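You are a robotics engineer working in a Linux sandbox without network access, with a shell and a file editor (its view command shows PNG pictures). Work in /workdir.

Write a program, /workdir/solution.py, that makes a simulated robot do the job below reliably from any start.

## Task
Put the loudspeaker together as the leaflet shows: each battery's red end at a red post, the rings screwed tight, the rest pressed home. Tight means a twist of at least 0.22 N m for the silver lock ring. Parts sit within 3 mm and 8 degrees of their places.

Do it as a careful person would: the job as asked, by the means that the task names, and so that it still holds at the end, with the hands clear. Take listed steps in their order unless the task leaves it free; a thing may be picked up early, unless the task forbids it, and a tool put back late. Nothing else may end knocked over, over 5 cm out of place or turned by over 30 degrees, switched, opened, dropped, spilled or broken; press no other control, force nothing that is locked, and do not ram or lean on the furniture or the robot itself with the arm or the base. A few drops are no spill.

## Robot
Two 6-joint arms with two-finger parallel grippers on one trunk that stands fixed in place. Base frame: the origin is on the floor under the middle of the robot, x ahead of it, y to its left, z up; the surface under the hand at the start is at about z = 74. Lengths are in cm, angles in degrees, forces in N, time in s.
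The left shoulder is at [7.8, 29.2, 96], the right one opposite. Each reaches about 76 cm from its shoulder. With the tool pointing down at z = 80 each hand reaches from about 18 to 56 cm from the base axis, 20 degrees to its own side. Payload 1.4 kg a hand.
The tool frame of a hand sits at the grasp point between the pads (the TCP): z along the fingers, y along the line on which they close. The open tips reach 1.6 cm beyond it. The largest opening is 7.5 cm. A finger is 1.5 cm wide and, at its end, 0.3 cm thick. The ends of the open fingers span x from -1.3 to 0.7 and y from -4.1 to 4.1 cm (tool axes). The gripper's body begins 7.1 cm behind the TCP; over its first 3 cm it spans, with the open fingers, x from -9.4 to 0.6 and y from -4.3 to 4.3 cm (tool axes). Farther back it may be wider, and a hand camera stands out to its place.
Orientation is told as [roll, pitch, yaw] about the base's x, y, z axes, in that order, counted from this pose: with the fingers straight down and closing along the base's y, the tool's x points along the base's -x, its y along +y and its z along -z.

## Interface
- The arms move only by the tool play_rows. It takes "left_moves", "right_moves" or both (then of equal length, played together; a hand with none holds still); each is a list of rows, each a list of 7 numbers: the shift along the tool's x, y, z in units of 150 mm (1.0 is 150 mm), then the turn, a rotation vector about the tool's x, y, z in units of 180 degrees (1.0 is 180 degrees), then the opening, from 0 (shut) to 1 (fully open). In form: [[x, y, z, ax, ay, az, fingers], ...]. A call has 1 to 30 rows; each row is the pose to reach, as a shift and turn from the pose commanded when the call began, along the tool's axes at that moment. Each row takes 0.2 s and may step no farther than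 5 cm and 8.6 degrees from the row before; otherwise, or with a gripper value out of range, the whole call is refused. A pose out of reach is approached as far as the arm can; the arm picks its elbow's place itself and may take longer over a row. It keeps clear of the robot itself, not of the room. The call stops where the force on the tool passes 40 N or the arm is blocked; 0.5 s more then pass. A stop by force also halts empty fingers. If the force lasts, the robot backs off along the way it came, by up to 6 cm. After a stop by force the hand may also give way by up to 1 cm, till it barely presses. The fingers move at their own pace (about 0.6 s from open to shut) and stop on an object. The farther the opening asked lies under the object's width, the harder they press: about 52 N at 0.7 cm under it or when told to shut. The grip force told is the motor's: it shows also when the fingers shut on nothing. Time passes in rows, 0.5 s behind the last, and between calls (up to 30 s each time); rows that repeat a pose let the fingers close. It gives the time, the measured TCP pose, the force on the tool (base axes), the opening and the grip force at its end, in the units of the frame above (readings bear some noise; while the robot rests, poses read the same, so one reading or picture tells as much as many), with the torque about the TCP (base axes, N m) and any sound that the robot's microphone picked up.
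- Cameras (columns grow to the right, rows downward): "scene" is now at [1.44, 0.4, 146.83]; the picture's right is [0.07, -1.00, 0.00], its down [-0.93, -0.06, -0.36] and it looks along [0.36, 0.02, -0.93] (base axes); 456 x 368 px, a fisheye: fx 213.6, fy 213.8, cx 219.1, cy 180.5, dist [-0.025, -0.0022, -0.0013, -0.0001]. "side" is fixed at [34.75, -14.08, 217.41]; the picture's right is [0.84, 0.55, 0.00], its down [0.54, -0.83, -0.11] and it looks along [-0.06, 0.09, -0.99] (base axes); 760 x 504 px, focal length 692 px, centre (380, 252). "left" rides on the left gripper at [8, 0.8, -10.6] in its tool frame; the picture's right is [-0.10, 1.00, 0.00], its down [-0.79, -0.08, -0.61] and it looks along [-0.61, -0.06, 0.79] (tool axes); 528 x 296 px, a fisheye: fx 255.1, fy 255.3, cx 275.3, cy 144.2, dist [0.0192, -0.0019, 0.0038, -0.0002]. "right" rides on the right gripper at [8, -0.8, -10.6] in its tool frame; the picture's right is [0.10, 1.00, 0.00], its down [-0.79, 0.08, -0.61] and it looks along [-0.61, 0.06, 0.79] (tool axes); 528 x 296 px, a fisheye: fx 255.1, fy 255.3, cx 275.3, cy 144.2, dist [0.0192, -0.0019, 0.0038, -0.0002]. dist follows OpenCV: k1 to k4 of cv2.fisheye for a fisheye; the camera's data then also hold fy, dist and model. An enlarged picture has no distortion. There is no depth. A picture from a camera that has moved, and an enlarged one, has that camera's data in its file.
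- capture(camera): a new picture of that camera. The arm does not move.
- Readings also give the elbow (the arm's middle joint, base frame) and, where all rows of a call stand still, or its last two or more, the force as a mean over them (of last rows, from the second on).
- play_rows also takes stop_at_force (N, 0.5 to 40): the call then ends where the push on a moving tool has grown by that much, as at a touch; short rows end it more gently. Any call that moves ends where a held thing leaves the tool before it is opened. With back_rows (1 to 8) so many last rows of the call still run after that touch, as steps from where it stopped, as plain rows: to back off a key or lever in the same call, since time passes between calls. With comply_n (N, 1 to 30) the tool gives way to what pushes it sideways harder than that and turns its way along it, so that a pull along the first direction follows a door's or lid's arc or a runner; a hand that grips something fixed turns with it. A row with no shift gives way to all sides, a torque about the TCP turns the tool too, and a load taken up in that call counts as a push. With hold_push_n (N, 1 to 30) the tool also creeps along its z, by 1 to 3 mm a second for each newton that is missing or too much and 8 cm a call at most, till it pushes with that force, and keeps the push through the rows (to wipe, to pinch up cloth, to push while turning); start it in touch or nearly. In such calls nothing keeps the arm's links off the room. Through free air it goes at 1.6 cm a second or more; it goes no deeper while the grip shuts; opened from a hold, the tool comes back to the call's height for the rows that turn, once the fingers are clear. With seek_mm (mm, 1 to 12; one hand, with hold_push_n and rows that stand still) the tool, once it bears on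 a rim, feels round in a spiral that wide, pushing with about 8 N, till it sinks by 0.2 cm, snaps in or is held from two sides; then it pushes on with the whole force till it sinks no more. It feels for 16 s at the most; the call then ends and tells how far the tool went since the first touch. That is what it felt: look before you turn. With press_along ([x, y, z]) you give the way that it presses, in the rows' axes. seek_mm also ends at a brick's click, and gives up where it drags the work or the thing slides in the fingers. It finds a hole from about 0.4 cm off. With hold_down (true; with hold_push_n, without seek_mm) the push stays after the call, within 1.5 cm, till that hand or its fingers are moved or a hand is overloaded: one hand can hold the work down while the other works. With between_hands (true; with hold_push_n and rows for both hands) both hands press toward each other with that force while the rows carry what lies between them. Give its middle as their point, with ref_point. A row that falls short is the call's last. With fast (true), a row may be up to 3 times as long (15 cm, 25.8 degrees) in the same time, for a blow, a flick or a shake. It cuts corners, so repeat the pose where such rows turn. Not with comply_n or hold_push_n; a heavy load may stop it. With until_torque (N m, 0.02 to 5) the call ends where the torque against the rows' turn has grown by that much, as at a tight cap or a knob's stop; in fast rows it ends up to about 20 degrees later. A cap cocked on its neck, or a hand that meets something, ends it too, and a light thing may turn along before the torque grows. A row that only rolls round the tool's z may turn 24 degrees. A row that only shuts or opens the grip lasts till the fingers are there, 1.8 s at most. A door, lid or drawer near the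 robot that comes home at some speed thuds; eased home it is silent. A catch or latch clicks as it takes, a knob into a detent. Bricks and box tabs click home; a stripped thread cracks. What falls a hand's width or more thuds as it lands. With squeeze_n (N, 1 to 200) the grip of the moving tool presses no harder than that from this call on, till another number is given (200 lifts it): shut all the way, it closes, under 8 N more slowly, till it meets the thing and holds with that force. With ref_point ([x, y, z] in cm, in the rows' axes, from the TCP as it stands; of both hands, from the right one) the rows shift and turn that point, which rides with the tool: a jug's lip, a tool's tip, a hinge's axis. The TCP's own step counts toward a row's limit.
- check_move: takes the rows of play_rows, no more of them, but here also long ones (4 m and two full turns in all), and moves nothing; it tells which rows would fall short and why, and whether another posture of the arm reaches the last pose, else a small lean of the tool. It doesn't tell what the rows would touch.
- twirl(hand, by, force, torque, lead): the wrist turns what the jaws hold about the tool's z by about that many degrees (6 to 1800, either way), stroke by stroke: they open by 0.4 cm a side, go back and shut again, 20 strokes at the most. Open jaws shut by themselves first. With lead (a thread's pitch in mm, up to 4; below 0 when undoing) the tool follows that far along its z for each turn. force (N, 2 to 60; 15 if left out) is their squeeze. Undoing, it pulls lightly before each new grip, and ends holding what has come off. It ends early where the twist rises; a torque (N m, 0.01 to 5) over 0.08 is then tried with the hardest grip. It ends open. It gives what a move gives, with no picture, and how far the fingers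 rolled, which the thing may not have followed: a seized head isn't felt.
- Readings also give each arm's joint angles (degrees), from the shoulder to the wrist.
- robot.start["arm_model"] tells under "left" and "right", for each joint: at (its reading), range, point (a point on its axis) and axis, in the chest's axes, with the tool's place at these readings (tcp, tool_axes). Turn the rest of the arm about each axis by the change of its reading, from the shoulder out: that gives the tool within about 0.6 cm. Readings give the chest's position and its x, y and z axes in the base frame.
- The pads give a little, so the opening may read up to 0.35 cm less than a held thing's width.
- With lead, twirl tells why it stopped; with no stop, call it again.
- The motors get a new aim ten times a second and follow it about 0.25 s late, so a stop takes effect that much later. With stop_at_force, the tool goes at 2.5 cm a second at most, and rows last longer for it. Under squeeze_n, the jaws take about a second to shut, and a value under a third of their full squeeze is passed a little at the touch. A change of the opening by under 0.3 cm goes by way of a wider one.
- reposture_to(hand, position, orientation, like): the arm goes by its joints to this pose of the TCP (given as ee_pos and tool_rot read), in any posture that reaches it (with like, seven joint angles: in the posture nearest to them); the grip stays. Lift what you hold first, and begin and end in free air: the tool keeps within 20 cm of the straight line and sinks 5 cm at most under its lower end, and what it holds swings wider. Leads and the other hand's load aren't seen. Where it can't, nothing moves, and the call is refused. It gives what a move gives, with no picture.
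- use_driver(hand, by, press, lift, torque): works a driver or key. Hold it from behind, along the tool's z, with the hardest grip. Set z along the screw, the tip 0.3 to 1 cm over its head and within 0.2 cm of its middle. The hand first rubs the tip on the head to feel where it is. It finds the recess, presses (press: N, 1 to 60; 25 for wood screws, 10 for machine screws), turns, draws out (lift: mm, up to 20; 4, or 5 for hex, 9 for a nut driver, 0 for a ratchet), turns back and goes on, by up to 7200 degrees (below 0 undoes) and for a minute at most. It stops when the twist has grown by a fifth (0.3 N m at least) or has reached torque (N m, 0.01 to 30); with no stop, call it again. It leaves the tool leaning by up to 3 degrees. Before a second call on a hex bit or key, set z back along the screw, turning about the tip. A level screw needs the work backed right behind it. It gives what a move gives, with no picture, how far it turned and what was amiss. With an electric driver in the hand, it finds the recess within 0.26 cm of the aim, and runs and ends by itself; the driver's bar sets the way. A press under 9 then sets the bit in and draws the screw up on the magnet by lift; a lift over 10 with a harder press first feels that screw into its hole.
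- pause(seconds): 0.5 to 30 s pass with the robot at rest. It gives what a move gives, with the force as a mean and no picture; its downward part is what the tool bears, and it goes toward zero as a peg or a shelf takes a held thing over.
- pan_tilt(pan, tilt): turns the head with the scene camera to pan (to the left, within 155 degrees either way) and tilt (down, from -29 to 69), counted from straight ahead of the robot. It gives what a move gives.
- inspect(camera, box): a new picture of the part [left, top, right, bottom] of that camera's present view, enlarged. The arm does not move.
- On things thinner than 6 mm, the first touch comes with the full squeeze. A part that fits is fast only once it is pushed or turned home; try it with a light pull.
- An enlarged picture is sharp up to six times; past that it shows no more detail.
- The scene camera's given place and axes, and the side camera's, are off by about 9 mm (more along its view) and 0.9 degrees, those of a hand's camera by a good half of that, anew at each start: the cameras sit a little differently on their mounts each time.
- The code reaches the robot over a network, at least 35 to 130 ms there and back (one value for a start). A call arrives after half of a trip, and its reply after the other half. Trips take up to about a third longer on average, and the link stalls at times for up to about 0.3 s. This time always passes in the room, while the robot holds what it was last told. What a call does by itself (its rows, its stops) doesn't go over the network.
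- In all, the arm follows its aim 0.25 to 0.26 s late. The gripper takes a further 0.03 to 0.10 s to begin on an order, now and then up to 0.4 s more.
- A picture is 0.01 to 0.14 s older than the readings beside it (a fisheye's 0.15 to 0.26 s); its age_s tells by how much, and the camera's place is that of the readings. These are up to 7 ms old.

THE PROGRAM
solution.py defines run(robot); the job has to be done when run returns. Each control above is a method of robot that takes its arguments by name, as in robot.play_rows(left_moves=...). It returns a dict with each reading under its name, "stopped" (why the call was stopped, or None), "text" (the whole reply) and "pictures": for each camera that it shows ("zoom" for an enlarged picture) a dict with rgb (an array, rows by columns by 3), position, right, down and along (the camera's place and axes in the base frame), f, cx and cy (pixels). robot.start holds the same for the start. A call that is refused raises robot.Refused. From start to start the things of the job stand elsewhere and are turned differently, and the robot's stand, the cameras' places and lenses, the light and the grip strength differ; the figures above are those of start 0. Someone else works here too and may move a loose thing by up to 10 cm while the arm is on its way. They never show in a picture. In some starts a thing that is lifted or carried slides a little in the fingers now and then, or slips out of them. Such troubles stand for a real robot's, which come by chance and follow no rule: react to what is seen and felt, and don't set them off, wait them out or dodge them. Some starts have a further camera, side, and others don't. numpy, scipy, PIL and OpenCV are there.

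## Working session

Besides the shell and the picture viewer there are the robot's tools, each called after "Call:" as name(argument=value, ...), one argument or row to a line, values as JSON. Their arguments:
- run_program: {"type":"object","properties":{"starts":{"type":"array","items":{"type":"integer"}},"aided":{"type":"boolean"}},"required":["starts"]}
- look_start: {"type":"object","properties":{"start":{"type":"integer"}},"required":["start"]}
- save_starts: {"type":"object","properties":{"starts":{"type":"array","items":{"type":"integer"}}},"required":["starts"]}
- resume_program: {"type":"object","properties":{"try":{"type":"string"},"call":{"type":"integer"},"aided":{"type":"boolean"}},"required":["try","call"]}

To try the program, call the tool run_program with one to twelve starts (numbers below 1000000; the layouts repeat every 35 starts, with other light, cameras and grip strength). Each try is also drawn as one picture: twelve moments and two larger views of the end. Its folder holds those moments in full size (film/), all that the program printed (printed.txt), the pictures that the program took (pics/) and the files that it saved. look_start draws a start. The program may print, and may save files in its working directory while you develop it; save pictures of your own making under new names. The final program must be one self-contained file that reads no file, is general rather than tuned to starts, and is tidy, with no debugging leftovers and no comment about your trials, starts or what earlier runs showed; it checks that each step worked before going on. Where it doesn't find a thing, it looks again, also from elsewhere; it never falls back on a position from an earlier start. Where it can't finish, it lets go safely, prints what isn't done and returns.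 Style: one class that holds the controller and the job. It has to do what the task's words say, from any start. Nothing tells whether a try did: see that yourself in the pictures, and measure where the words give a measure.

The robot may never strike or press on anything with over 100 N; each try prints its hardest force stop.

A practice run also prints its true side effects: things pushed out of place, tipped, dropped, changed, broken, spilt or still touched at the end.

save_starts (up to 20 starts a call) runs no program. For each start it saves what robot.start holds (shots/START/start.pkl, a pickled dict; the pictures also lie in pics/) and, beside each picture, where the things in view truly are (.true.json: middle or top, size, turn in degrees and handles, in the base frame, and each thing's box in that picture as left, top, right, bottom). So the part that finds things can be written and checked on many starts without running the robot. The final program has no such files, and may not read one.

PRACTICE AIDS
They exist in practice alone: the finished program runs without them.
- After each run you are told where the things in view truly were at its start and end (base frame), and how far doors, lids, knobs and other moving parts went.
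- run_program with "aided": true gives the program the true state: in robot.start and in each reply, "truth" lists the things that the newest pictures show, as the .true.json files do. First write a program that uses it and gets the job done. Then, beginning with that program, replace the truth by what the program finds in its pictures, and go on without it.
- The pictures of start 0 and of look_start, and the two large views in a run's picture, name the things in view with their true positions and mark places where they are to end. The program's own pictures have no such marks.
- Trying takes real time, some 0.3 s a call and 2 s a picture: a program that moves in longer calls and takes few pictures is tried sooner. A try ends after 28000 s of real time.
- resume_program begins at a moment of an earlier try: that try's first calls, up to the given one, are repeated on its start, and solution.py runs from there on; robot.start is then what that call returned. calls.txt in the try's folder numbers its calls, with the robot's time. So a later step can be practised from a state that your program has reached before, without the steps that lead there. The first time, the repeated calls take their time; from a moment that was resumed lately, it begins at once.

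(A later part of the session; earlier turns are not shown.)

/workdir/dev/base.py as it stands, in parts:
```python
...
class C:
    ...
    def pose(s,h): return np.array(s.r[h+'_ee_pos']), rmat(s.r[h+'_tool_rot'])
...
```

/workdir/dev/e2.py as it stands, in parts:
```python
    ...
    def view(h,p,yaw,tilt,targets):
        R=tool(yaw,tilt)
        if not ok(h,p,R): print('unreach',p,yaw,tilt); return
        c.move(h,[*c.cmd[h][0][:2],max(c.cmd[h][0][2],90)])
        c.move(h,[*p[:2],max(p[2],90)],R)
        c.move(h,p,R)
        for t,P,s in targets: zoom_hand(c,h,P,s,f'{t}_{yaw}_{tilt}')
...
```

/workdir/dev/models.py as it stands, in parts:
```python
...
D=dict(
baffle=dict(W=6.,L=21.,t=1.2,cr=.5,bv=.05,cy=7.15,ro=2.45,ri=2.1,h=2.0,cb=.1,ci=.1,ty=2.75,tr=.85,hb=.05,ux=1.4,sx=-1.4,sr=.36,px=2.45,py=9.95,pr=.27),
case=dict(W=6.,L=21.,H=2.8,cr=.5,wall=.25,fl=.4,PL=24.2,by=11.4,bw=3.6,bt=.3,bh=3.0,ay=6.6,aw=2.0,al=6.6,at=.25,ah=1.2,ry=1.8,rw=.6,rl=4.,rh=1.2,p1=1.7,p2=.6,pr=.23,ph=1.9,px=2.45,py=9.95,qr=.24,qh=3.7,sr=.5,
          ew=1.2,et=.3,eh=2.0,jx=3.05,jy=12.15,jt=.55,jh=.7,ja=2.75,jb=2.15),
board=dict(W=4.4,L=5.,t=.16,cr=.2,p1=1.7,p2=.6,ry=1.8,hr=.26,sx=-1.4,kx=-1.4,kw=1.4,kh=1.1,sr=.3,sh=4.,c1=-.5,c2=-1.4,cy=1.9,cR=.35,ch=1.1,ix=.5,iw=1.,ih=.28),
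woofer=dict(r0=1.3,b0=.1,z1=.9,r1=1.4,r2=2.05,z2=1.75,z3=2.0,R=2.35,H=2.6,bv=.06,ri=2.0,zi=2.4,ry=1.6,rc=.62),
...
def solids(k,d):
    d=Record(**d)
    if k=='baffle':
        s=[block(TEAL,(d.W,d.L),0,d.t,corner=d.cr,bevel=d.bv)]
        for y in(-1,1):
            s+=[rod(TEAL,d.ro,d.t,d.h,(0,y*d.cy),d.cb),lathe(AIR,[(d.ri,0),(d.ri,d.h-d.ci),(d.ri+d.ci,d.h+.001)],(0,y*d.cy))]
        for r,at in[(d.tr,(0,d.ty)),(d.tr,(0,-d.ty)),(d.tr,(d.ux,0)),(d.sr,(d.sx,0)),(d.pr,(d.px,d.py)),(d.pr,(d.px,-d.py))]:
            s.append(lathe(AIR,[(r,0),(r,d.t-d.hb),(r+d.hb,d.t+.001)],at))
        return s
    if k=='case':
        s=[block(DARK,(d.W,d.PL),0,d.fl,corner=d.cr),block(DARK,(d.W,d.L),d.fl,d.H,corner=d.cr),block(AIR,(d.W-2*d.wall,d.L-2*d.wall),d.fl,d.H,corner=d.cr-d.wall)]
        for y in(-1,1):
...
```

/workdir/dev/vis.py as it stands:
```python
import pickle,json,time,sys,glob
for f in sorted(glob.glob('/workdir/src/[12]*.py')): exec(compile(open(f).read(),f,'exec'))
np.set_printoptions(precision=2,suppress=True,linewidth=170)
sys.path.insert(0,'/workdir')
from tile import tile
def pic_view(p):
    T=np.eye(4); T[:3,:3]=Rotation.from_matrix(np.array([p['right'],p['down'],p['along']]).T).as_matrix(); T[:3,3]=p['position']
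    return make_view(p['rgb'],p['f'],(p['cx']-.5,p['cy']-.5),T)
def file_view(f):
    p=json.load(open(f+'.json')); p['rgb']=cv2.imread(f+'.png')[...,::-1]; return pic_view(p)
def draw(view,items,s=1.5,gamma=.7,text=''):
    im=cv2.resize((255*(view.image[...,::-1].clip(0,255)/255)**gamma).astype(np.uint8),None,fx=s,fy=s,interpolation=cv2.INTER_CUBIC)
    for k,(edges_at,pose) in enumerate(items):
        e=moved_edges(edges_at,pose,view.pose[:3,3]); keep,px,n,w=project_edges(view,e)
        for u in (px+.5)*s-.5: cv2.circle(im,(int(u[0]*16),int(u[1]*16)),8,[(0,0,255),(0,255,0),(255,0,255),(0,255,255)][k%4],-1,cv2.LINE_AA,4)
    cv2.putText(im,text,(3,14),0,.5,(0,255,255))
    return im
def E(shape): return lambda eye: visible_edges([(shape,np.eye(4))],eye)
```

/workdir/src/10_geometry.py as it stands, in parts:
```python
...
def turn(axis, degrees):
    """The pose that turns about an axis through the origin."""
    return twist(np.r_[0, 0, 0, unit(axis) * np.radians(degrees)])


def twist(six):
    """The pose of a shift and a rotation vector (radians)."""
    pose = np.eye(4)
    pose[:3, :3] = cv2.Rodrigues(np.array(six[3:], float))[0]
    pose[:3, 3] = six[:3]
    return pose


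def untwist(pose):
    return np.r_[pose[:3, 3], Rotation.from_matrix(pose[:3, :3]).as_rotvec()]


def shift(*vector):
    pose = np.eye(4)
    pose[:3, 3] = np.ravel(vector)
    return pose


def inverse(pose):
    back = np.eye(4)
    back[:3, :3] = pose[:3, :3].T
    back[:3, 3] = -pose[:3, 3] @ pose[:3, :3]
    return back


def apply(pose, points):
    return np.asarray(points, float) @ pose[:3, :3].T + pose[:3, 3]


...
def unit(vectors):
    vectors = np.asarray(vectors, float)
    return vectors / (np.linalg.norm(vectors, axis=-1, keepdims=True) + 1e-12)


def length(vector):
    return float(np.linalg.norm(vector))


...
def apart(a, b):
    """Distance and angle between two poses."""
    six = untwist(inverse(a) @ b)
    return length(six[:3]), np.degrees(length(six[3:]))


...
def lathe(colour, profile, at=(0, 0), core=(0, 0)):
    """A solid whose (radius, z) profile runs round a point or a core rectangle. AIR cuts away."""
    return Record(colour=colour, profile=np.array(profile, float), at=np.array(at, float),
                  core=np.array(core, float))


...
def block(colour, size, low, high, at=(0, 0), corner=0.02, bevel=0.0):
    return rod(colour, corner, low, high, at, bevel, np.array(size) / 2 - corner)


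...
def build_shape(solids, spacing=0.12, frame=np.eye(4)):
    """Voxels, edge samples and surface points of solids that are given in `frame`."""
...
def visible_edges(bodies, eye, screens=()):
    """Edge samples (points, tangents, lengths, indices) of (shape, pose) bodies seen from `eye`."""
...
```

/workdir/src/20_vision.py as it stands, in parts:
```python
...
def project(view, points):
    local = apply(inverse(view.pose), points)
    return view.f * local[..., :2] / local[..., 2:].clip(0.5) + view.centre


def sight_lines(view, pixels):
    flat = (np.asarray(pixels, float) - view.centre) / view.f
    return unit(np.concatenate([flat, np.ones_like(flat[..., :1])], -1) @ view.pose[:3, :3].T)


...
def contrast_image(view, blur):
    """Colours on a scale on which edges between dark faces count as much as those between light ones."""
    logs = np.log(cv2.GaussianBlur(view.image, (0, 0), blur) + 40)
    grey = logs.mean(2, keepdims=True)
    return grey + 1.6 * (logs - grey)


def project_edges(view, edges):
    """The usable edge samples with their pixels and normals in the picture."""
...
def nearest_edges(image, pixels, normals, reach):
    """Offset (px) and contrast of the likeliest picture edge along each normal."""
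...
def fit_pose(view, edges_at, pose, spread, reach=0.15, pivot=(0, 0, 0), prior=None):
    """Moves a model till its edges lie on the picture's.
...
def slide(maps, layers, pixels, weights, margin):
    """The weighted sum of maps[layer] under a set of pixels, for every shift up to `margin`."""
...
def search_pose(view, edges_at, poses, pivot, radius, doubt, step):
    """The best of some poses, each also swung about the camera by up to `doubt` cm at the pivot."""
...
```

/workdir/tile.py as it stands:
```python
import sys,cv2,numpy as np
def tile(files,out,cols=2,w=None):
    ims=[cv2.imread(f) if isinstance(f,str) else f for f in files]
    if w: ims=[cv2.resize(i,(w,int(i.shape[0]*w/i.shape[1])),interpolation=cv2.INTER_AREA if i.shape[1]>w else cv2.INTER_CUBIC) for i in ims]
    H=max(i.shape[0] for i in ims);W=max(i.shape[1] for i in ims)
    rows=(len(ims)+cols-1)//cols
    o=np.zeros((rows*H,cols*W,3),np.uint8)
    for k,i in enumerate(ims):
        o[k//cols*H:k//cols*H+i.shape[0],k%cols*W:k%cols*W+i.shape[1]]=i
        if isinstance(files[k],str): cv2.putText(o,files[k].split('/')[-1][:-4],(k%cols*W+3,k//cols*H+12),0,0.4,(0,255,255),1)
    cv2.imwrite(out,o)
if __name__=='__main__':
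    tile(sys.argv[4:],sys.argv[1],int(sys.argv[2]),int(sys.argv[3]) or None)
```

View /workdir/v.png

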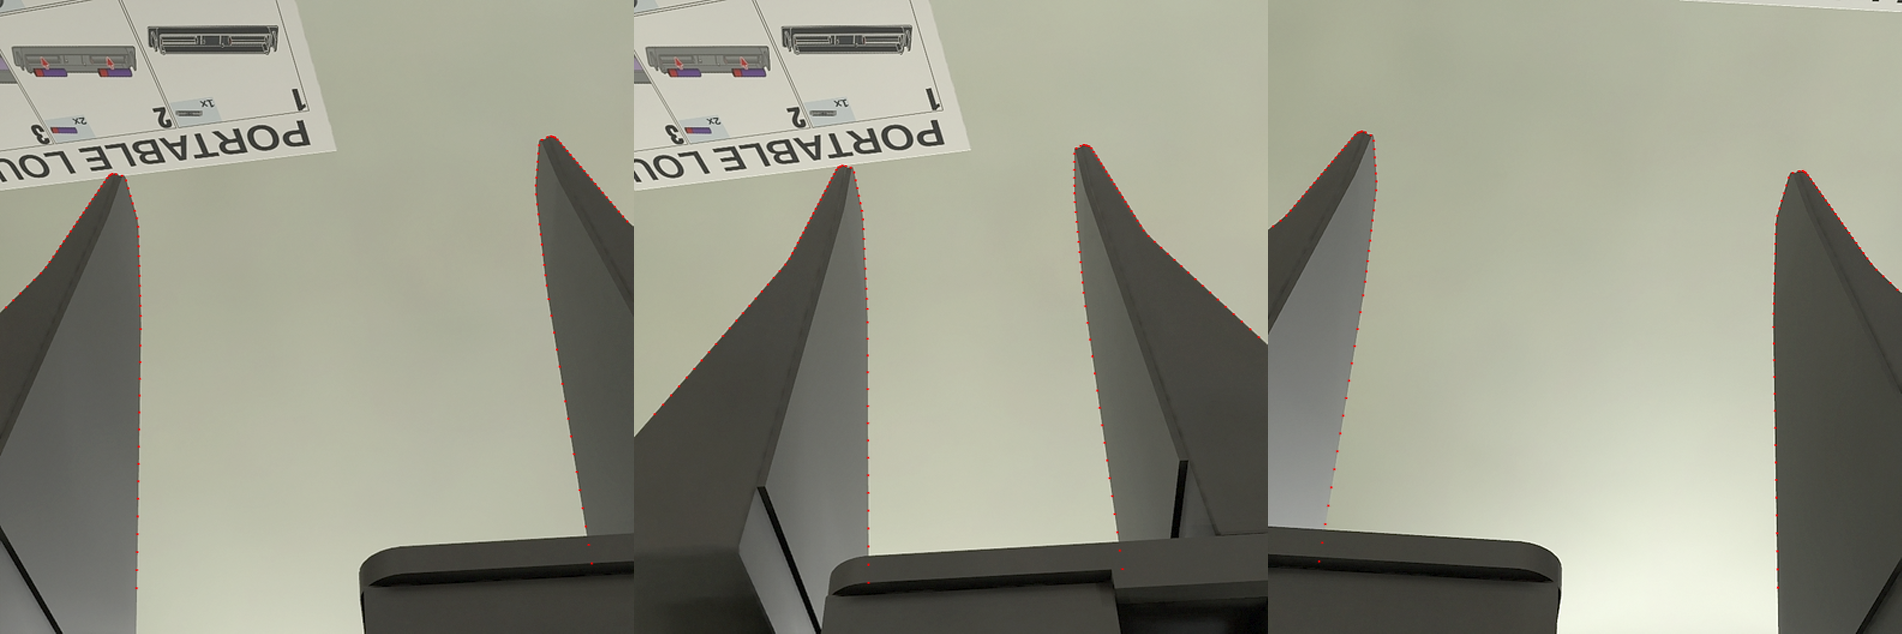

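```bash
cd /workdir; cat > src/25_gripper.py <<'EOF'


# ---------------------------------------------------------------- the gripper's shape

FINGER_OUTLINE = np.array([(0.65, 2.03, -4.21), (0.64, 0.755, -1.14), (0.62, 0.283, 1.55), (0.62, 0.13, 1.62),
                           (0.54, 0.01, 1.616), (-0.47, 0.006, 1.593), (-1.745, 0.007, 0.18), (-4.4, 0.185, -2.75)])
FINGER_SECTIONS = [(1.62, -0.47, 0.63, 0.3), (-1.14, -2.95, 0.65, 0.76), (-5.6, -7.0, 0.7, 2.65)]


def finger_edges(opening):
    """Edge samples of the fingers' outline as the hand's camera sees it."""
    points, tangents = [], []
    for side in (1, -1):
        corners = (FINGER_OUTLINE + [0, opening / 2, 0]) * [1, side, 1]
        for a, b in zip(corners, corners[1:]):
            count = int(length(b - a) / 0.12) + 2
            points.append(a + (np.arange(count)[:, None] + 0.5) / count * (b - a))
            tangents.append(np.tile(unit(b - a), (count, 1)))
    points = np.vstack(points)
    return points, np.vstack(tangents), np.full(len(points), 0.12), np.arange(len(points))


def box_corners(xs, ys, zs):
    return np.array([(x, y, z) for x in xs for y in ys for z in zs], float)


def gripper_pieces(opening):
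    """Convex pieces, as corners in the tool frame: two tips, two finger roots and the slide."""
    pieces = []
    for sections in zip(FINGER_SECTIONS, FINGER_SECTIONS[1:]):
        for side in (1, -1):
            pieces.append(np.vstack([box_corners((back, front), side * (opening / 2 + np.array([0, thick])), [z])
                                     for z, back, front, thick in sections]))
    half = max(4.6, opening / 2 + 2.8)
    return pieces + [box_corners((-9.4, 0.9), (-half, half), (-5.5, -9.5))]


def mask_convex(view, pieces, margin):
    """Marks what convex pieces cover, and `margin` pixels round them, as unusable."""
    for corners in pieces:
        hull = cv2.convexHull(project(view, corners).clip(-9000, 9000).astype(np.int32))
        cv2.fillConvexPoly(view.usable, hull, 0)
        cv2.polylines(view.usable, [hull], True, 0, 2 * margin + 1)
EOF
cat >> dev/vis.py <<'EOF'
R0=np.diag([-1.,1,-1])
def tool_pose(r,h):
    T=np.eye(4);T[:3,:3]=Rotation.from_euler('xyz',r[h+'_tool_rot'],degrees=True).as_matrix()@R0;T[:3,3]=r[h+'_ee_pos'];return T
def mount_of(l):
    h=l['cam']; v=pic_view(l['pic']); v.pose=inverse(tool_pose(l['r'],h))@v.pose; w=l['r'][h+'_width']; ea=lambda e:finger_edges(w)
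    p=search_pose(v,ea,[shift(unit(v.pose[:3,3])*d) for d in(-1.5,-1,-.5,0,.5,1,1.5)],(0,0,0),4,1.5,.05)[0]
    r=fit_pose(v,ea,p,np.array([.6,.6,.6,.5,.5,.5]),.2,prior=np.eye(4))
    return inverse(r.pose)@v.pose, r, v.pose
EOF
cat > dev/kitba.py <<'EOF'
exec(open('dev/vis.py').read()); exec(open('dev/models.py').read())
import os,copy
KX={7:(42.2,.2),0:(47.2,5.2),10:(52.2,.2),4:(57.2,.2)}
D['case'].update(H=2.4,bh=2.7,qh=3.2,jh=.55,fl=.3,ah=1.0,eh=1.7,rh=1.,ph=1.7); D['board'].update(kh=1.3,ch=.95)
D['pos']=dict(bx=-9.5,by=0.,bz=0.,px=-17.8,py=0.,pz=.8)
def poses(D): p=D['pos']; return dict(case=np.eye(4),baffle=shift(p['bx'],p['by'],p['bz']),board=shift(p['px'],p['py'],p['pz']))
K=('case','baffle','board')
def shapes(): return {k:build_shape(solids(k,D[k]),.2) for k in K}
if os.path.exists('dev/kit.pkl'): D0,views=pickle.load(open('dev/kit.pkl','rb')); [D[k].update(D0[k]) for k in D0 if k in K+('pos',)]
else:
  S=shapes(); P=poses(D); B=[(S[k],P[k]) for k in K]; ea=lambda eye: visible_edges(B,eye)
  views=[]; mounts={}
  for run,s in [(f'007_start{s}',s) for s in KX]+[('006_start7',7)]:
    L=pickle.load(open(f'runs/{run}/log.pkl','rb'))
    for i,l in enumerate(L):
        if l['tag']=='finger4': mounts[s,l['cam']]=mount_of(l)[0]
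        if l['tag']=='kit' or (run[2]=='6' and i<11):
            h=l['cam']; v=pic_view(l['pic']); T=tool_pose(l['r'],h); v.pose=mounts[s,h].copy()
            mask_convex(v,gripper_pieces(7.5),4); v.pose=T@v.pose
            G=shift(*KX[s],75.1); eye=v.pose[:3,3]
            d=sight_lines(v,[264,264]); c=eye+d*(76-eye[2])/d[2] if run[2]=='6' else G[:3,3]+[-5,0,1]; piv=c-G[:3,3]
            hyp=[shift(c)@shift(unit(eye-c)*d)@turn(eye-c,a)@shift(-c)@G for a in(0,-3,3,-6,6) for d in(0,-1,1)]
            ps=search_pose(v,ea,hyp,piv,15,5,.15)[:2]
            r=max((fit_pose(v,ea,p,np.array([3,3,3,10,10,10.]),.4,piv) for p in ps),key=lambda r:r.support)
            print(run,i,round(r.support,2),end='; ',flush=True)
            v.pose=inverse(r.pose)@v.pose; v.image=v.image.astype(np.uint8); v.usable=v.usable.astype(np.uint8)
            views.append(dict(v=v,s=s,h=h,T=T,mount=mounts[s,h],q=l['r'][h+'_joint angles'],run=run,i=i,sup=r.support,cmd=l['cmd'][h],F=l['r'][h+'_ft_force']))
  pickle.dump((D,views),open('dev/kit.pkl','wb'))
fixed={('baffle','L'),('case','fl0')}
names=[(k,n) for k in K+('pos',) for n in D[k] if (k,n) not in fixed and (k,n)!=('pos','bz')]
def pts(D,S):
    P=poses(D);o=[]
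    for k in K:
        a,b=[np.concatenate(x) for x in list(zip(*map(outline,solids(k,D[k]))))[:2]]
        o.append(apply(P[k],a[S[k].edge]*(1-S[k].share)+b[S[k].edge]*S[k].share))
    return o
for reach in eval(sys.argv[1]):
    S=shapes(); P=poses(D); B=[(S[k],P[k]) for k in K]; p0=pts(D,S); dP=[]
    for k,n in names:
        D2=copy.deepcopy(D); D2[k][n]+=1e-4; dP.append([(a-b)/1e-4 for a,b in zip(pts(D2,S),p0)])
    dP=[np.stack([d[j] for d in dP],-1) for j in range(3)]
    H=np.eye(len(names)+1)*30; H[-1,-1]=1e9 if len(sys.argv)<3 else 1; g=np.zeros(len(names)+1); sup=[]
    for w in views:
        v=Record(**vars(w['v'])); v.image=v.image.astype(np.float32); v.usable=v.usable.astype(np.float32); eye=v.pose[:3,3]
        parts=[visible_edges([B[j]],eye,B) for j in range(3)]; e=tuple(map(np.concatenate,zip(*parts)))
        r=fit_pose(v,lambda _:e,np.eye(4),np.array([3,3,3,10,10,10.]),.1); v.pose=w['v'].pose=inverse(r.pose)@v.pose; w['sup']=r.support; w['info']=r.information; sup.append(r.support)
        if r.support<.45: continue
        Jd=np.concatenate([dP[j][parts[j][3]] for j in range(3)])
        keep,px,n,ln=project_edges(v,e); rc=max(1,reach*v.f/np.median(np.linalg.norm(e[0][keep]-eye,axis=1)))
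        o,c=nearest_edges(contrast_image(v,.7),px,n,rc)
        loc=apply(inverse(v.pose),e[0][keep]); pull=(np.c_[n,-np.sum(n*loc[:,:2],1)/loc[:,2]]*v.f/loc[:,2:])@v.pose[:3,:3].T
        Jp=np.c_[pull,np.cross(e[0][keep],pull)]; J=np.c_[np.einsum('nk,nkd->nd',pull,Jd[keep]),np.sum((px-v.centre)*n,1)]
        W=np.sqrt(ln*c**2/(c**2+.04**2)/(1+(o/rc)**2))[:,None]
        Q,_=np.linalg.qr(Jp*W); J=J*W; J-=Q@(Q.T@J); H+=J.T@J; g+=J.T@(o*W[:,0])
    st=np.linalg.solve(H,g)
    for (k,n),x in zip(names,st): D[k][n]=round(D[k][n]+float(np.clip(1.5*x,-.15,.15)),3)
    for k,n in(('baffle','bv'),('baffle','hb'),('baffle','ci'),('baffle','cb')): D[k][n]=max(.02,D[k][n])
    print(reach,np.percentile(sup,[5,50,95]),abs(st).max(),names[abs(st[:-1]).argmax()],'df',st[-1],flush=True)
    pickle.dump((D,views),open('dev/kit.pkl','wb'))
for k in K+('pos',): print(k,D[k])
EOF
time python3 dev/kitba.py '[.15,.15,.12,.1,.1]'
```

```text
007_start7 4 0.81; 007_start7 5 0.8; 007_start7 6 0.43; 007_start7 7 0.83; 007_start7 8 0.52; 007_start7 9 0.51; 007_start7 10 0.84; 007_start7 11 0.79; 007_start7 12 0.84; 007_start7 13 0.49; 007_start7 14 0.75; 007_start7 19 0.82; 007_start7 20 0.8; 007_start7 21 0.81; 007_start7 22 0.83; 007_start7 23 0.81; 007_start7 24 0.8; 007_start7 25 0.83; 007_start7 26 0.82; 007_start7 27 0.86; 007_start7 28 0.79; 007_start7 29 0.84; 007_start0 4 0.77; 007_start0 5 0.77; 007_start0 6 0.82; 007_start0 7 0.85; 007_start0 8 0.77; 007_start0 9 0.88; 007_start0 10 0.76; 007_start0 11 0.75; 007_start0 12 0.76; 007_start0 13 0.81; 007_start0 14 0.77; 007_start0 19 0.77; 007_start0 20 0.81; 007_start0 21 0.81; 007_start0 22 0.77; 007_start0 23 0.77; 007_start0 24 0.79; 007_start0 25 0.76; 007_start0 26 0.79; 007_start0 27 0.8; 007_start0 28 0.81; 007_start0 29 0.84; 007_start10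 4 0.71; 007_start10 5 0.7; 007_start10 6 0.72; 007_start10 7 0.75; 007_start10 8 0.78; 007_start10 9 0.78; 007_start10 10 0.77; 007_start10 11 0.78; 007_start10 12 0.83; 007_start10 13 0.74; 007_start10 14 0.77; 007_start10 19 0.75; 007_start10 20 0.79; 007_start10 21 0.77; 007_start10 22 0.76; 007_start10 23 0.77; 007_start10 24 0.81; 007_start10 25 0.8; 007_start10 26 0.78; 007_start10 27 0.79; 007_start10 28 0.77; 007_start10 29 0.78; 007_start4 4 0.76; 007_start4 5 0.75; 007_start4 6 0.72; 007_start4 7 0.73; 007_start4 8 0.78; 007_start4 9 0.74; 007_start4 10 0.76; 007_start4 11 0.78; 007_start4 12 0.77; 007_start4 13 0.71; 007_start4 14 0.74; 007_start4 19 0.81; 007_start4 20 0.76; 007_start4 21 0.77; 007_start4 22 0.8; 007_start4 23 0.74; 007_start4 24 0.8; 007_start4 25 0.83; 007_start4 26 0.78; 007_start4 27 0.81; 007_start4 28 0.79; 007_start4 29 0.81; 006_start7 0 0.84; 006_start7 1 0.67; 006_start7 2 0.79; 006_start7 3 0.54; 006_start7 4 0.58; 006_start7 5 0.24; 006_start7 6 0.61; 006_start7 7 0.5; 006_start7 8 0.67; 006_start7 9 0.72; 006_start7 10 0.74; 0.15 [0.52 0.78 0.84] 0.14079015513615678 ('case', 'rh') df -7.410777289187652e-06
0.15 [0.53 0.83 0.87] 0.09788263600682201 ('case', 'rh') df -9.019617675547192e-06
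0.12 [0.53 0.85 0.89] 0.04768276379811604 ('case', 'PL') df -8.765113071182766e-06
0.1 [0.55 0.86 0.89] 0.03845024738864635 ('board', 't') df -1.5995714735212203e-05
0.1 [0.56 0.86 0.89] 0.03337615632398218 ('board', 't') df -1.6185523569353445e-05
case {'W': 5.987, 'L': 20.98, 'H': 2.312, 'cr': 0.531, 'wall': 0.273, 'fl': 0.304, 'PL': 24.506, 'by': 11.4, 'bw': 3.54, 'bt': 0.326, 'bh': 2.791, 'ay': 6.619, 'aw': 2.037, 'al': 6.593, 'at': 0.227, 'ah': 0.959, 'ry': 1.807, 'rw': 0.54, 'rl': 4.034, 'rh': 0.705, 'p1': 1.735, 'p2': 0.622, 'pr': 0.246, 'ph': 1.453, 'px': 2.487, 'py': 9.982, 'qr': 0.195, 'qh': 2.98, 'sr': 0.498, 'ew': 1.225, 'et': 0.209, 'eh': 1.819, 'jx': 3.05, 'jy': 12.262, 'jt': 0.587, 'jh': 0.279, 'ja': 2.778, 'jb': 2.196}
baffle {'W': 5.975, 'L': 21.0, 't': 1.05, 'cr': 0.528, 'bv': 0.02, 'cy': 7.108, 'ro': 2.35, 'ri': 2.118, 'h': 1.857, 'cb': 0.02, 'ci': 0.02, 'ty': 2.753, 'tr': 0.82, 'hb': 0.02, 'ux': 1.397, 'sx': -1.398, 'sr': 0.351, 'px': 2.46, 'py': 9.961, 'pr': 0.246}
board {'W': 4.393, 'L': 5.002, 't': 0.032, 'cr': 0.252, 'p1': 1.696, 'p2': 0.613, 'ry': 1.798, 'hr': 0.23, 'sx': -1.407, 'kx': -1.404, 'kw': 1.384, 'kh': 1.27, 'sr': 0.294, 'sh': 3.89, 'c1': -0.508, 'c2': -1.404, 'cy': 1.795, 'cR': 0.317, 'ch': 0.8, 'ix': 0.488, 'iw': 0.979, 'ih': 0.115}
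pos {'bx': -9.484, 'by': 0.001, 'bz': 0.0, 'px': -17.783, 'py': 0.0, 'pz': 0.816}
real	5m52.106s
user	6m45.501s
sys	0m8.623s
```

```bash
cd /workdir; cat > dev/t.py <<'EOF'
exec(open('dev/vis.py').read()); exec(open('dev/models.py').read())
D,views=pickle.load(open('dev/kit.pkl','rb'))
p=D['pos'];P=dict(case=np.eye(4),baffle=shift(p['bx'],p['by'],p['bz']),board=shift(p['px'],p['py'],p['pz']))
B=[(build_shape(solids(k,D[k]),.2),P[k]) for k in P]; ea=lambda e:visible_edges(B,e)
ims=[]
for w in views:
    if w['run'][2]=='6' and w['i'] in(1,2,6,8,9,10):
        v=w['v']; v.usable=v.usable.astype(np.float32); ims.append(draw(v,[(ea,np.eye(4))],1.25,.55))
tile(ims,'v.png',3)
EOF
python3 dev/t.py
```

```text
(no output)
```

View /workdir/v.png

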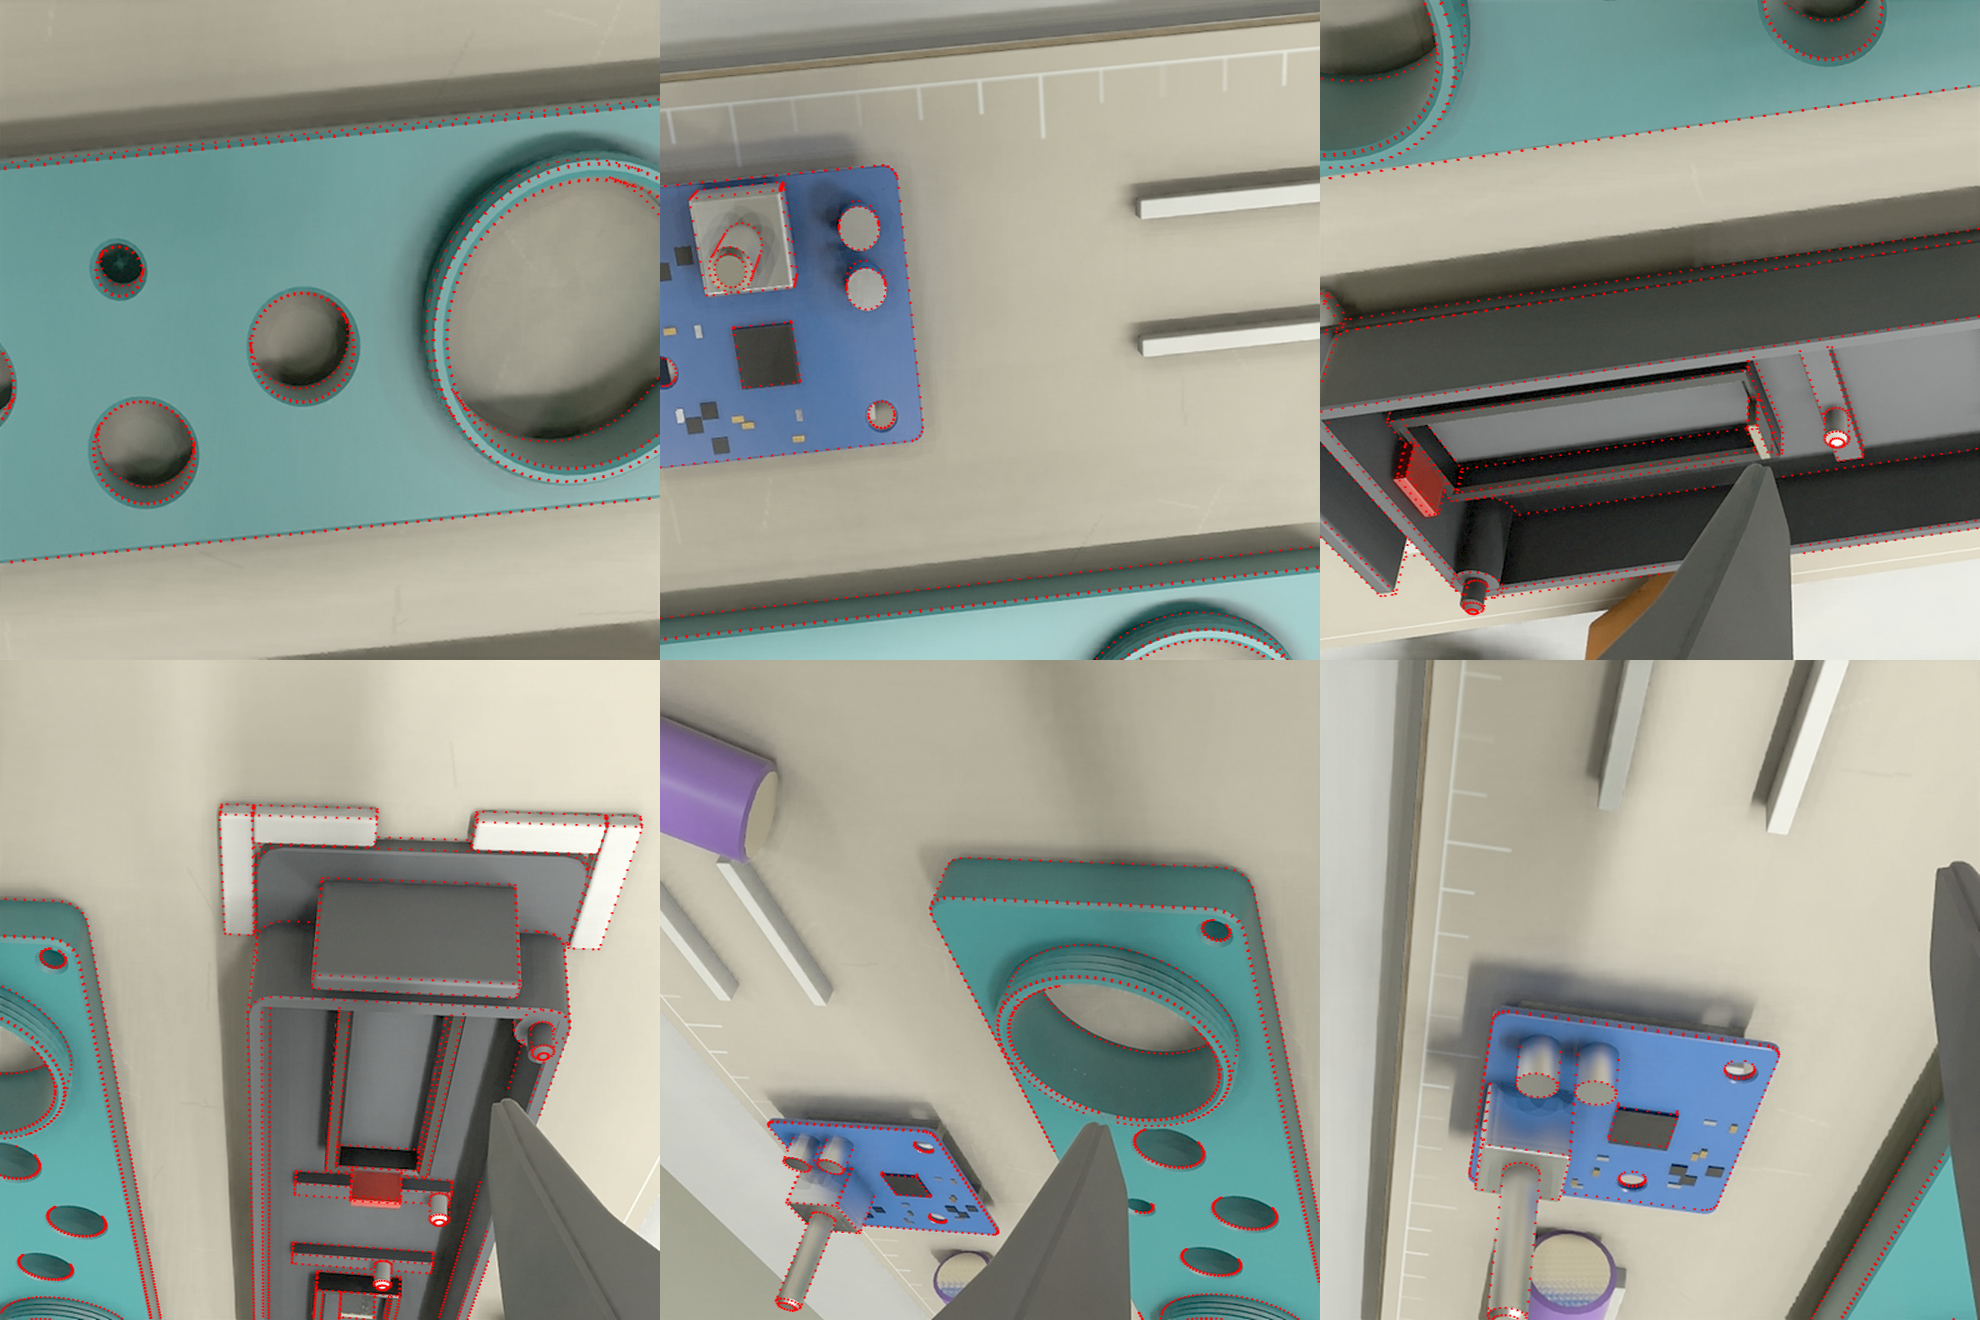

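```bash
cd /workdir; python3 - <<'EOF'
import re
s=open('dev/models.py').read()
s=s.replace("s=[block(TEAL,(d.W,d.L),0,d.t,corner=d.cr,bevel=d.bv)]","s=[lathe(TEAL,[(d.cr-d.bv,0),(d.cr,d.bv),(d.cr,d.t-d.bv),(d.cr-d.bv,d.t)],core=(d.W/2-d.cr,d.L/2-d.cr))]")
open('dev/models.py','w').write(s)
s=open('dev/kitba.py').read()
s=s.replace("fixed={('baffle','L'),('case','fl0')}","""fixed={('baffle',n) for n in 'L W t h bv cb ci hb cr'.split()}|{('board',n) for n in 'W L t sh'.split()}|{('pos','pz')}""")
open('dev/kitba.py','w').write(s)
import pickle,types
D,views=pickle.load(open('dev/kit.pkl','rb'))
D['baffle'].update(W=6.,t=1.2,h=2.,bv=.07,cb=.07,ci=.07,hb=.07,cr=.55,ro=2.36,ri=2.08,tr=.82,sr=.35,pr=.23,cy=7.1)
D['board'].update(W=4.4,L=5.,t=.16,sh=4.,kh=1.36,ch=.9,ih=.26); D['pos'].update(pz=.8)
for n in 'H fl bh ah rh ph qh eh jh'.split(): D['case'][n]+=.09
for w in views: w['v'].pose[2,3]+=.09
views=[w for w in views if w['sup']>.62]
pickle.dump((D,views),open('dev/kit.pkl','wb'))
EOF
time python3 dev/kitba.py '[.08,.06,.05]' 1
cat > dev/armfit.py <<'EOF'
exec(open('dev/vis.py').read())
D,views=pickle.load(open('dev/kit.pkl','rb'))
KX={7:(42.2,.2),0:(47.2,5.2),10:(52.2,.2),4:(57.2,.2)}
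for s in KX:
  for h in('left','right'):
    print(s,h)
    for w in views:
        if w['s']==s and w['h']==h and w['sup']>.7 and w['run'][2]=='7':
            Tt=shift(*KX[s],75.1)@w['v'].pose@inverse(w['mount']); T=w['T']
            if s in(7,4) and h=='left': print('  ',np.array(w['q'])[[0,1,3,4,5,6]].round(),'dp',Tt[:3,3]-T[:3,3],'rot base',np.degrees(untwist(Tt@inverse(T))[3:]),'tool',np.degrees(untwist(inverse(T)@Tt)[3:]))
EOF
python3 dev/armfit.py
```

```text
0.08 [0.78 0.83 0.88] 0.02782632797158885 ('case', 'qh') df -0.0007210320932603567
0.06 [0.79 0.84 0.88] 0.006564433224670102 ('baffle', 'ri') df -0.0007721535265619436
0.05 [0.79 0.85 0.88] 0.004886653787457968 ('case', 'aw') df -0.0007801532872669294
case {'W': 5.949, 'L': 20.975, 'H': 2.357, 'cr': 0.499, 'wall': 0.264, 'fl': 0.362, 'PL': 24.52, 'by': 11.4, 'bw': 3.531, 'bt': 0.331, 'bh': 2.84, 'ay': 6.622, 'aw': 2.022, 'al': 6.577, 'at': 0.247, 'ah': 1.019, 'ry': 1.808, 'rw': 0.54, 'rl': 4.023, 'rh': 0.75, 'p1': 1.728, 'p2': 0.612, 'pr': 0.249, 'ph': 1.496, 'px': 2.483, 'py': 9.982, 'qr': 0.194, 'qh': 3.019, 'sr': 0.498, 'ew': 1.223, 'et': 0.22, 'eh': 1.886, 'jx': 3.06, 'jy': 12.262, 'jt': 0.586, 'jh': 0.325, 'ja': 2.775, 'jb': 2.205}
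baffle {'W': 6.0, 'L': 21.0, 't': 1.2, 'cr': 0.55, 'bv': 0.07, 'cy': 7.097, 'ro': 2.366, 'ri': 2.12, 'h': 2.0, 'cb': 0.07, 'ci': 0.07, 'ty': 2.751, 'tr': 0.799, 'hb': 0.07, 'ux': 1.403, 'sx': -1.395, 'sr': 0.324, 'px': 2.461, 'py': 9.96, 'pr': 0.231}
board {'W': 4.4, 'L': 5.0, 't': 0.16, 'cr': 0.285, 'p1': 1.708, 'p2': 0.614, 'ry': 1.799, 'hr': 0.239, 'sx': -1.395, 'kx': -1.391, 'kw': 1.383, 'kh': 1.387, 'sr': 0.293, 'sh': 4.0, 'c1': -0.502, 'c2': -1.398, 'cy': 1.797, 'cR': 0.319, 'ch': 0.914, 'ix': 0.496, 'iw': 0.976, 'ih': 0.231}
pos {'bx': -9.494, 'by': 0.0, 'bz': 0.0, 'px': -17.799, 'py': 0.007, 'pz': 0.8}
7 left
   [42. 32. 88. 44. 98. 52.] dp [ 0.55  3.48 -0.89] rot base [5.18 6.62 0.63] tool [-6.44  5.43  0.43]
   [ 56.  20. 102.  60.  92. -69.] dp [ 1.38  3.17 -0.43] rot base [6.   5.68 3.05] tool [ 8.22  1.63 -2.69]
   [ 42.  37.  77.  63.  85. -41.] dp [ 0.94  2.63 -0.59] rot base [3.37 7.68 0.04] tool [ 7.15  4.28 -0.87]
   [33. 29. 88. 64. 85. 58.] dp [ 0.87  1.85 -0.41] rot base [4.6  5.15 0.68] tool [-6.28  2.67 -1.28]
   [ 20.  30.  90.  50.  57. -81.] dp [ 0.01  1.49 -0.86] rot base [2.77 9.   3.03] tool [ 6.19  1.09 -7.64]
   [30. 37. 76. 60. 83. 55.] dp [ 0.78  2.26 -0.61] rot base [ 2.7   6.43 -0.92] tool [-5.1   4.84 -0.01]
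   [  18.   13.  115.   64.   53. -106.] dp [ 0.74  1.2  -0.01] rot base [2.37 7.71 3.57] tool [ 3.96 -1.96 -7.64]
7 right
0 left
0 right
10 left
10 right
4 left
   [ 36.  37.  75.  64.  79. -47.] dp [-0.21 -0.28  0.07] rot base [-0.66 -1.88  3.37] tool [-2.41 -1.11 -2.87]
   [  10.   47.   64.   80.   58. -104.] dp [-0.01 -0.23  0.11] rot base [ 1.1  -1.69  3.55] tool [-2.96  1.48 -2.39]
   [ 15.  40.  86.  32.  55. -56.] dp [-0.65  0.33  0.44] rot base [-0.06 -0.32 -0.25] tool [-0.07 -0.13  0.38]
   [ 15.  37.  78.  53.  56. -60.] dp [ 0.54 -0.06  0.23] rot base [-1.11 -2.35  2.69] tool [-3.2  -1.77 -0.81]
   [37. 53. 53. 49. 94. 11.] dp [-0.05 -0.16  0.54] rot base [-2.53 -1.91 -0.55] tool [ 1.58 -2.8  -0.08]
   [ -4.  39.  78.  42.  56. -51.] dp [-0.08 -0.5   0.64] rot base [-0.38 -1.14  3.17] tool [-2.5  -1.15 -1.98]
   [ 26.  32.  94.  38.  57. -64.] dp [-0.39 -0.04  0.36] rot base [-0.74 -0.48  1.99] tool [-1.61 -0.67 -1.31]
   [ 45.  33.  82.  56.  87. -34.] dp [ 0.16 -0.76  0.39] rot base [-3.85 -2.2   0.44] tool [-1.47 -4.19 -0.4 ]
   [ 24.  42.  69.  66.  67. -77.] dp [-0.21 -0.38  0.25] rot base [ 0.19 -1.98  3.92] tool [-3.31  0.48 -2.86]
   [ 10.  30.  90.  33.  64. -33.] dp [-0.52 -0.24  0.25] rot base [-0.34 -0.59 -0.11] tool [-0.09 -0.63  0.27]
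   [ 11.  41.  74.  41.  58. -41.] dp [0.06 0.46 0.83] rot base [-0.61 -1.62  3.62] tool [-3.07 -1.67 -1.97]
4 right
real	2m6.838s
user	2m35.593s
sys	0m3.242s
```

```bash
cd /workdir; cat > src/28_arm.py <<'EOF'


# ---------------------------------------------------------------- the arms

SIDES = {'left': 1, 'right': -1}
TOOL_DOWN = np.diag([-1.0, 1, -1, 1])
WRIST = np.array([-4.4, 0, -16.63])
LINKS = [((6, 0, 96), Z), ((2, 0, 0), Y), ((0, 0, 26.4), Y), ((24.5, 0, 6), Y), ((0, 0, -7.4), X), ((0, 0, 0), Z)]
JOINT_LOW = np.array([-100, -80, -68, -176, -86, -116])
JOINT_HIGH = np.array([100, 110, 80, -4, 86, 116])


def joint_frames(hand, joints):
    """The frame behind each joint, and last the tool's."""
    pose, frames = shift(0, 30 * SIDES[hand], 0), []
    for (link, axis), joint in zip(LINKS, joints):
        pose = pose @ twist(np.r_[link, axis * np.radians(joint)])
        frames.append(pose)
    return frames + [pose @ TOOL_DOWN @ shift(-WRIST)]


def forward(hand, joints):
    return joint_frames(hand, joints)[-1]


def solve_joints(hand, tools):
    """Joint angles for a tool pose or a stack of them; the elbow reads too straight where out of reach."""
    wrist = tools[..., :3, 3] + tools[..., :3, :3] @ WRIST - [6, 30 * SIDES[hand], 96]
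    pan = np.arctan2(wrist[..., 1], wrist[..., 0])
    axes, cos, sin = tools[..., :3, :3] * [-1, 1, -1], np.cos(pan)[..., None], np.sin(pan)[..., None]
    out, across = cos * axes[..., 0, :] + sin * axes[..., 1, :], cos * axes[..., 1, :] - sin * axes[..., 0, :]
    pitch = np.arctan2(out[..., 2], axes[..., 2, 2])
    roll, spin = -np.arcsin(across[..., 2].clip(-1, 1)), np.arctan2(across[..., 0], across[..., 1])
    x = np.hypot(wrist[..., 0], wrist[..., 1]) - 2 + 7.4 * np.sin(pitch)
    z = wrist[..., 2] + 7.4 * np.cos(pitch)
    upper, fore = 26.4, np.hypot(24.5, 6)
    bend = np.arccos(((x * x + z * z - upper ** 2 - fore ** 2) / (2 * upper * fore)).clip(-1, 1))
    shoulder = np.arctan2(x, z) - np.arctan2(fore * np.sin(bend), upper + fore * np.cos(bend))
    elbow = bend - np.arctan2(24.5, 6)
    return np.degrees(np.stack([pan, shoulder, elbow, pitch - shoulder - elbow, roll, spin], -1))


def tool_attitude(yaw, tilt, roll=0.0):
    """The tool facing `yaw`, its fingers swung forward by `tilt` from straight down."""
    return turn(Z, yaw) @ turn(Y, -tilt) @ turn(X, roll) @ TOOL_DOWN
EOF
cat > dev/armfit.py <<'EOF'
exec(open('dev/vis.py').read())
D,views=pickle.load(open('dev/kit.pkl','rb'))
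KX={7:(42.2,.2),0:(47.2,5.2),10:(52.2,.2),4:(57.2,.2)}
def grav(h,q):
    F=joint_frames(h,q); ms=[(apply(F[1],[0,0,13]),1.4,1),(apply(F[2],[12,0,5]),1.0,2),(apply(F[3],[2,0,-4]),.45,3),(apply(F[4],[0,0,-2]),.4,4),(apply(F[5],[0,0,-7]),.7,5)]
    return np.array([sum(np.cross(p-F[j][:3,3],[0,0,-m*.098])@(F[j][:3,:3]@LINKS[j][1]) for p,m,k in ms if k>=j) for j in range(6)])
sets=[]
for s in KX:
  for h in SIDES:
    W=[w for w in views if w['s']==s and w['h']==h and w['sup']>.74 and w['run'][2]=='7']
    for w in W:
        w['j']=solve_joints(h,w['T']); C=np.eye(4); C[:3,:3]=w['cmd'][1]; C[:3,3]=w['cmd'][0]; w['lag']=solve_joints(h,C)-w['j']; w['g']=grav(h,w['j'])
        w['Tt']=shift(*KX[s],75.1)@w['v'].pose@inverse(w['mount'])
    sets.append((s,h,W))
print(apart(forward(h,w['j']),w['T']),w['j'],w['q'],w['g'])
def model(h,w,x,g,opt):
    q=w['j']+x[:6]
    if 'sag' in opt: q=q+g[:6]*w['g']
    if 'sagi' in opt: q=q+x[18:24]*w['g']
    if 'lash' in opt: q=q+g[6:12]*np.tanh(w['lag']/.3)
    if 'gain' in opt: q=q+x[24:30]*(w['j']-[0,35,-10,-35,0,0])/100
    T=forward(h,q)
    if 'base' in opt: c=[6,30*SIDES[h],90]; T=shift(c)@twist(x[6:12]*[1,1,1,.0175,.0175,.0175])@shift(-np.array(c))@T
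    if 'tool' in opt: T=T@twist(x[12:18]*[1,1,1,.0175,.0175,.0175])
    return T
for opt in eval(sys.argv[1]):
    g=np.zeros(12); Xs=[np.zeros(30) for _ in sets]
    def res(k,x,g): s,h,W=sets[k]; return np.array([untwist(inverse(w['Tt'])@model(h,w,x,g,opt))*[1,1,1,57.3,57.3,57.3] for w in W])
    sc=np.array([.1,.1,.1,.25,.25,.25]); pr=np.r_[[4]*6,[.3]*6,[.1,.1,.1,.4,.4,.4],[.2,.2,.2,.5,.5,.5],[2]*6]
    def f(z): return np.concatenate([np.r_[(res(k,z[12+30*k:42+30*k],z[:12])/sc).ravel(),z[12+30*k:42+30*k]/pr] for k in range(len(sets))]+[z[:12]/2])
    n=[len(s[2])*6+30 for s in sets]; sp=np.zeros((sum(n)+12,12+30*len(sets))); sp[:,:12]=1
    for k in range(len(sets)): sp[sum(n[:k]):sum(n[:k+1]),12+30*k:42+30*k]=1
    z=least_squares(f,np.zeros(12+30*len(sets)),jac_sparsity=sp,loss='soft_l1',f_scale=2,max_nfev=12,x_scale='jac').x
    R=np.vstack([res(k,z[12+30*k:42+30*k],z[:12]) for k in range(len(sets))])
    print(opt,'rms',np.sqrt((R**2).mean(0)),'med',np.median(abs(R),0),'g',z[:12])
    if len(sys.argv)>2:
        for k in range(len(sets)): print(sets[k][:2],len(sets[k][2]),z[12+30*k:42+30*k][:18],np.sqrt((res(k,z[12+30*k:42+30*k],z[:12])**2).mean(0)))
EOF
time python3 dev/armfit.py "['','sag','sag lash']"; python3 dev/armfit.py "['sag lash base tool']" 1
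```

```text
(2.929642751054232e-14, np.float64(5.6476809975958534e-15)) [ 36.92  62.44 -60.06 -18.64  -2.89 -16.24] [36.9, 62.5, 0.0, 29.8, 71.4, 92.8, 16.2] [ 0.   12.9   5.47  0.51  0.03 -0.  ]
 rms [0.36 0.37 0.25 0.85 1.18 1.82] med [0.15 0.2  0.14 0.58 0.57 1.27] g [-0.  0.  0.  0.  0.  0.  0.  0.  0.  0.  0.  0.]
sag rms [0.36 0.35 0.24 0.79 1.09 1.83] med [0.16 0.2  0.13 0.54 0.49 1.37] g [ 0.    0.03 -0.1   1.16  1.85  0.    0.    0.    0.    0.    0.    0.  ]
sag lash rms [0.37 0.34 0.24 0.63 0.88 0.93] med [0.16 0.18 0.12 0.42 0.42 0.49] g [-0.    0.01  0.02  0.7   1.13  0.   -0.28 -0.22 -0.15 -0.55 -0.41 -1.69]
(2.929642751054232e-14, np.float64(5.6476809975958534e-15)) [ 36.92  62.44 -60.06 -18.64  -2.89 -16.24] [36.9, 62.5, 0.0, 29.8, 71.4, 92.8, 16.2] [ 0.   12.9   5.47  0.51  0.03 -0.  ]
sag lash base tool rms [0.3  0.3  0.19 0.64 0.86 0.91] med [0.13 0.13 0.07 0.38 0.39 0.5 ] g [ 0.    0.03  0.05  0.88  2.07  0.   -0.3  -0.17 -0.09 -0.55 -0.38 -1.67]
(7, 'left') 7 [ 0.88  0.19  1.27  6.34 -1.03  0.73  3.25  0.14  0.17  0.41 -0.02  0.01 -0.    0.06 -0.05 -0.68 -0.44 -0.16] [0.16 0.29 0.14 1.01 0.64 0.68]
(7, 'right') 11 [-0.06  0.03 -0.45 -0.62  0.22 -2.19 -0.22 -0.29 -0.04 -0.04 -0.26 -0.02 -0.01 -0.08  0.05  0.06 -0.13  0.35] [0.13 0.1  0.06 0.35 0.33 0.39]
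(0, 'left') 11 [-0.57 -0.45 -0.11 -0.44  1.85 -2.01  0.14 -0.08  0.03  0.1  -0.08 -0.14 -0.05 -0.16  0.03 -0.15 -0.04  0.32] [0.14 0.21 0.11 0.45 0.77 0.77]
(0, 'right') 11 [-0.22 -0.03  0.26  0.67  0.81  2.77  0.74  0.15  0.23 -0.03 -0.32 -0.06 -0.02  0.02  0.13  0.02 -0.2  -0.27] [0.17 0.25 0.05 0.29 0.56 0.85]
(10, 'left') 11 [-0.4  -0.13 -0.12 -0.13  1.74 -1.85  0.32 -0.33  0.25  0.38 -0.43 -0.08  0.09  0.03 -0.03 -0.02 -0.31  0.04] [0.37 0.4  0.37 0.83 0.87 1.25]
(10, 'right') 11 [ 0.16  0.2  -0.08 -0.89 -1.97 -3.6  -0.25  0.18  0.3  -0.03 -0.27  0.04  0.02 -0.01 -0.06  0.1  -0.32  0.23] [0.17 0.18 0.08 0.53 0.73 0.88]
(4, 'left') 11 [ 0.11 -1.13  0.42 -2.22 -0.26  1.45 -0.73 -0.03 -0.3   0.01 -0.41  0.03 -0.09  0.08  0.07 -0.02 -0.04 -0.27] [0.22 0.31 0.23 0.63 0.62 0.61]
(4, 'right') 11 [ 0.4  -1.83  2.08 -4.73 -0.55 -1.31 -0.73 -0.04 -0.09  0.4  -0.9   0.07  0.04  0.18  0.1   0.37 -0.01 -0.05] [0.63 0.49 0.21 0.84 1.65 1.34]
real	1m41.026s
user	1m40.932s
sys	0m0.224s
```

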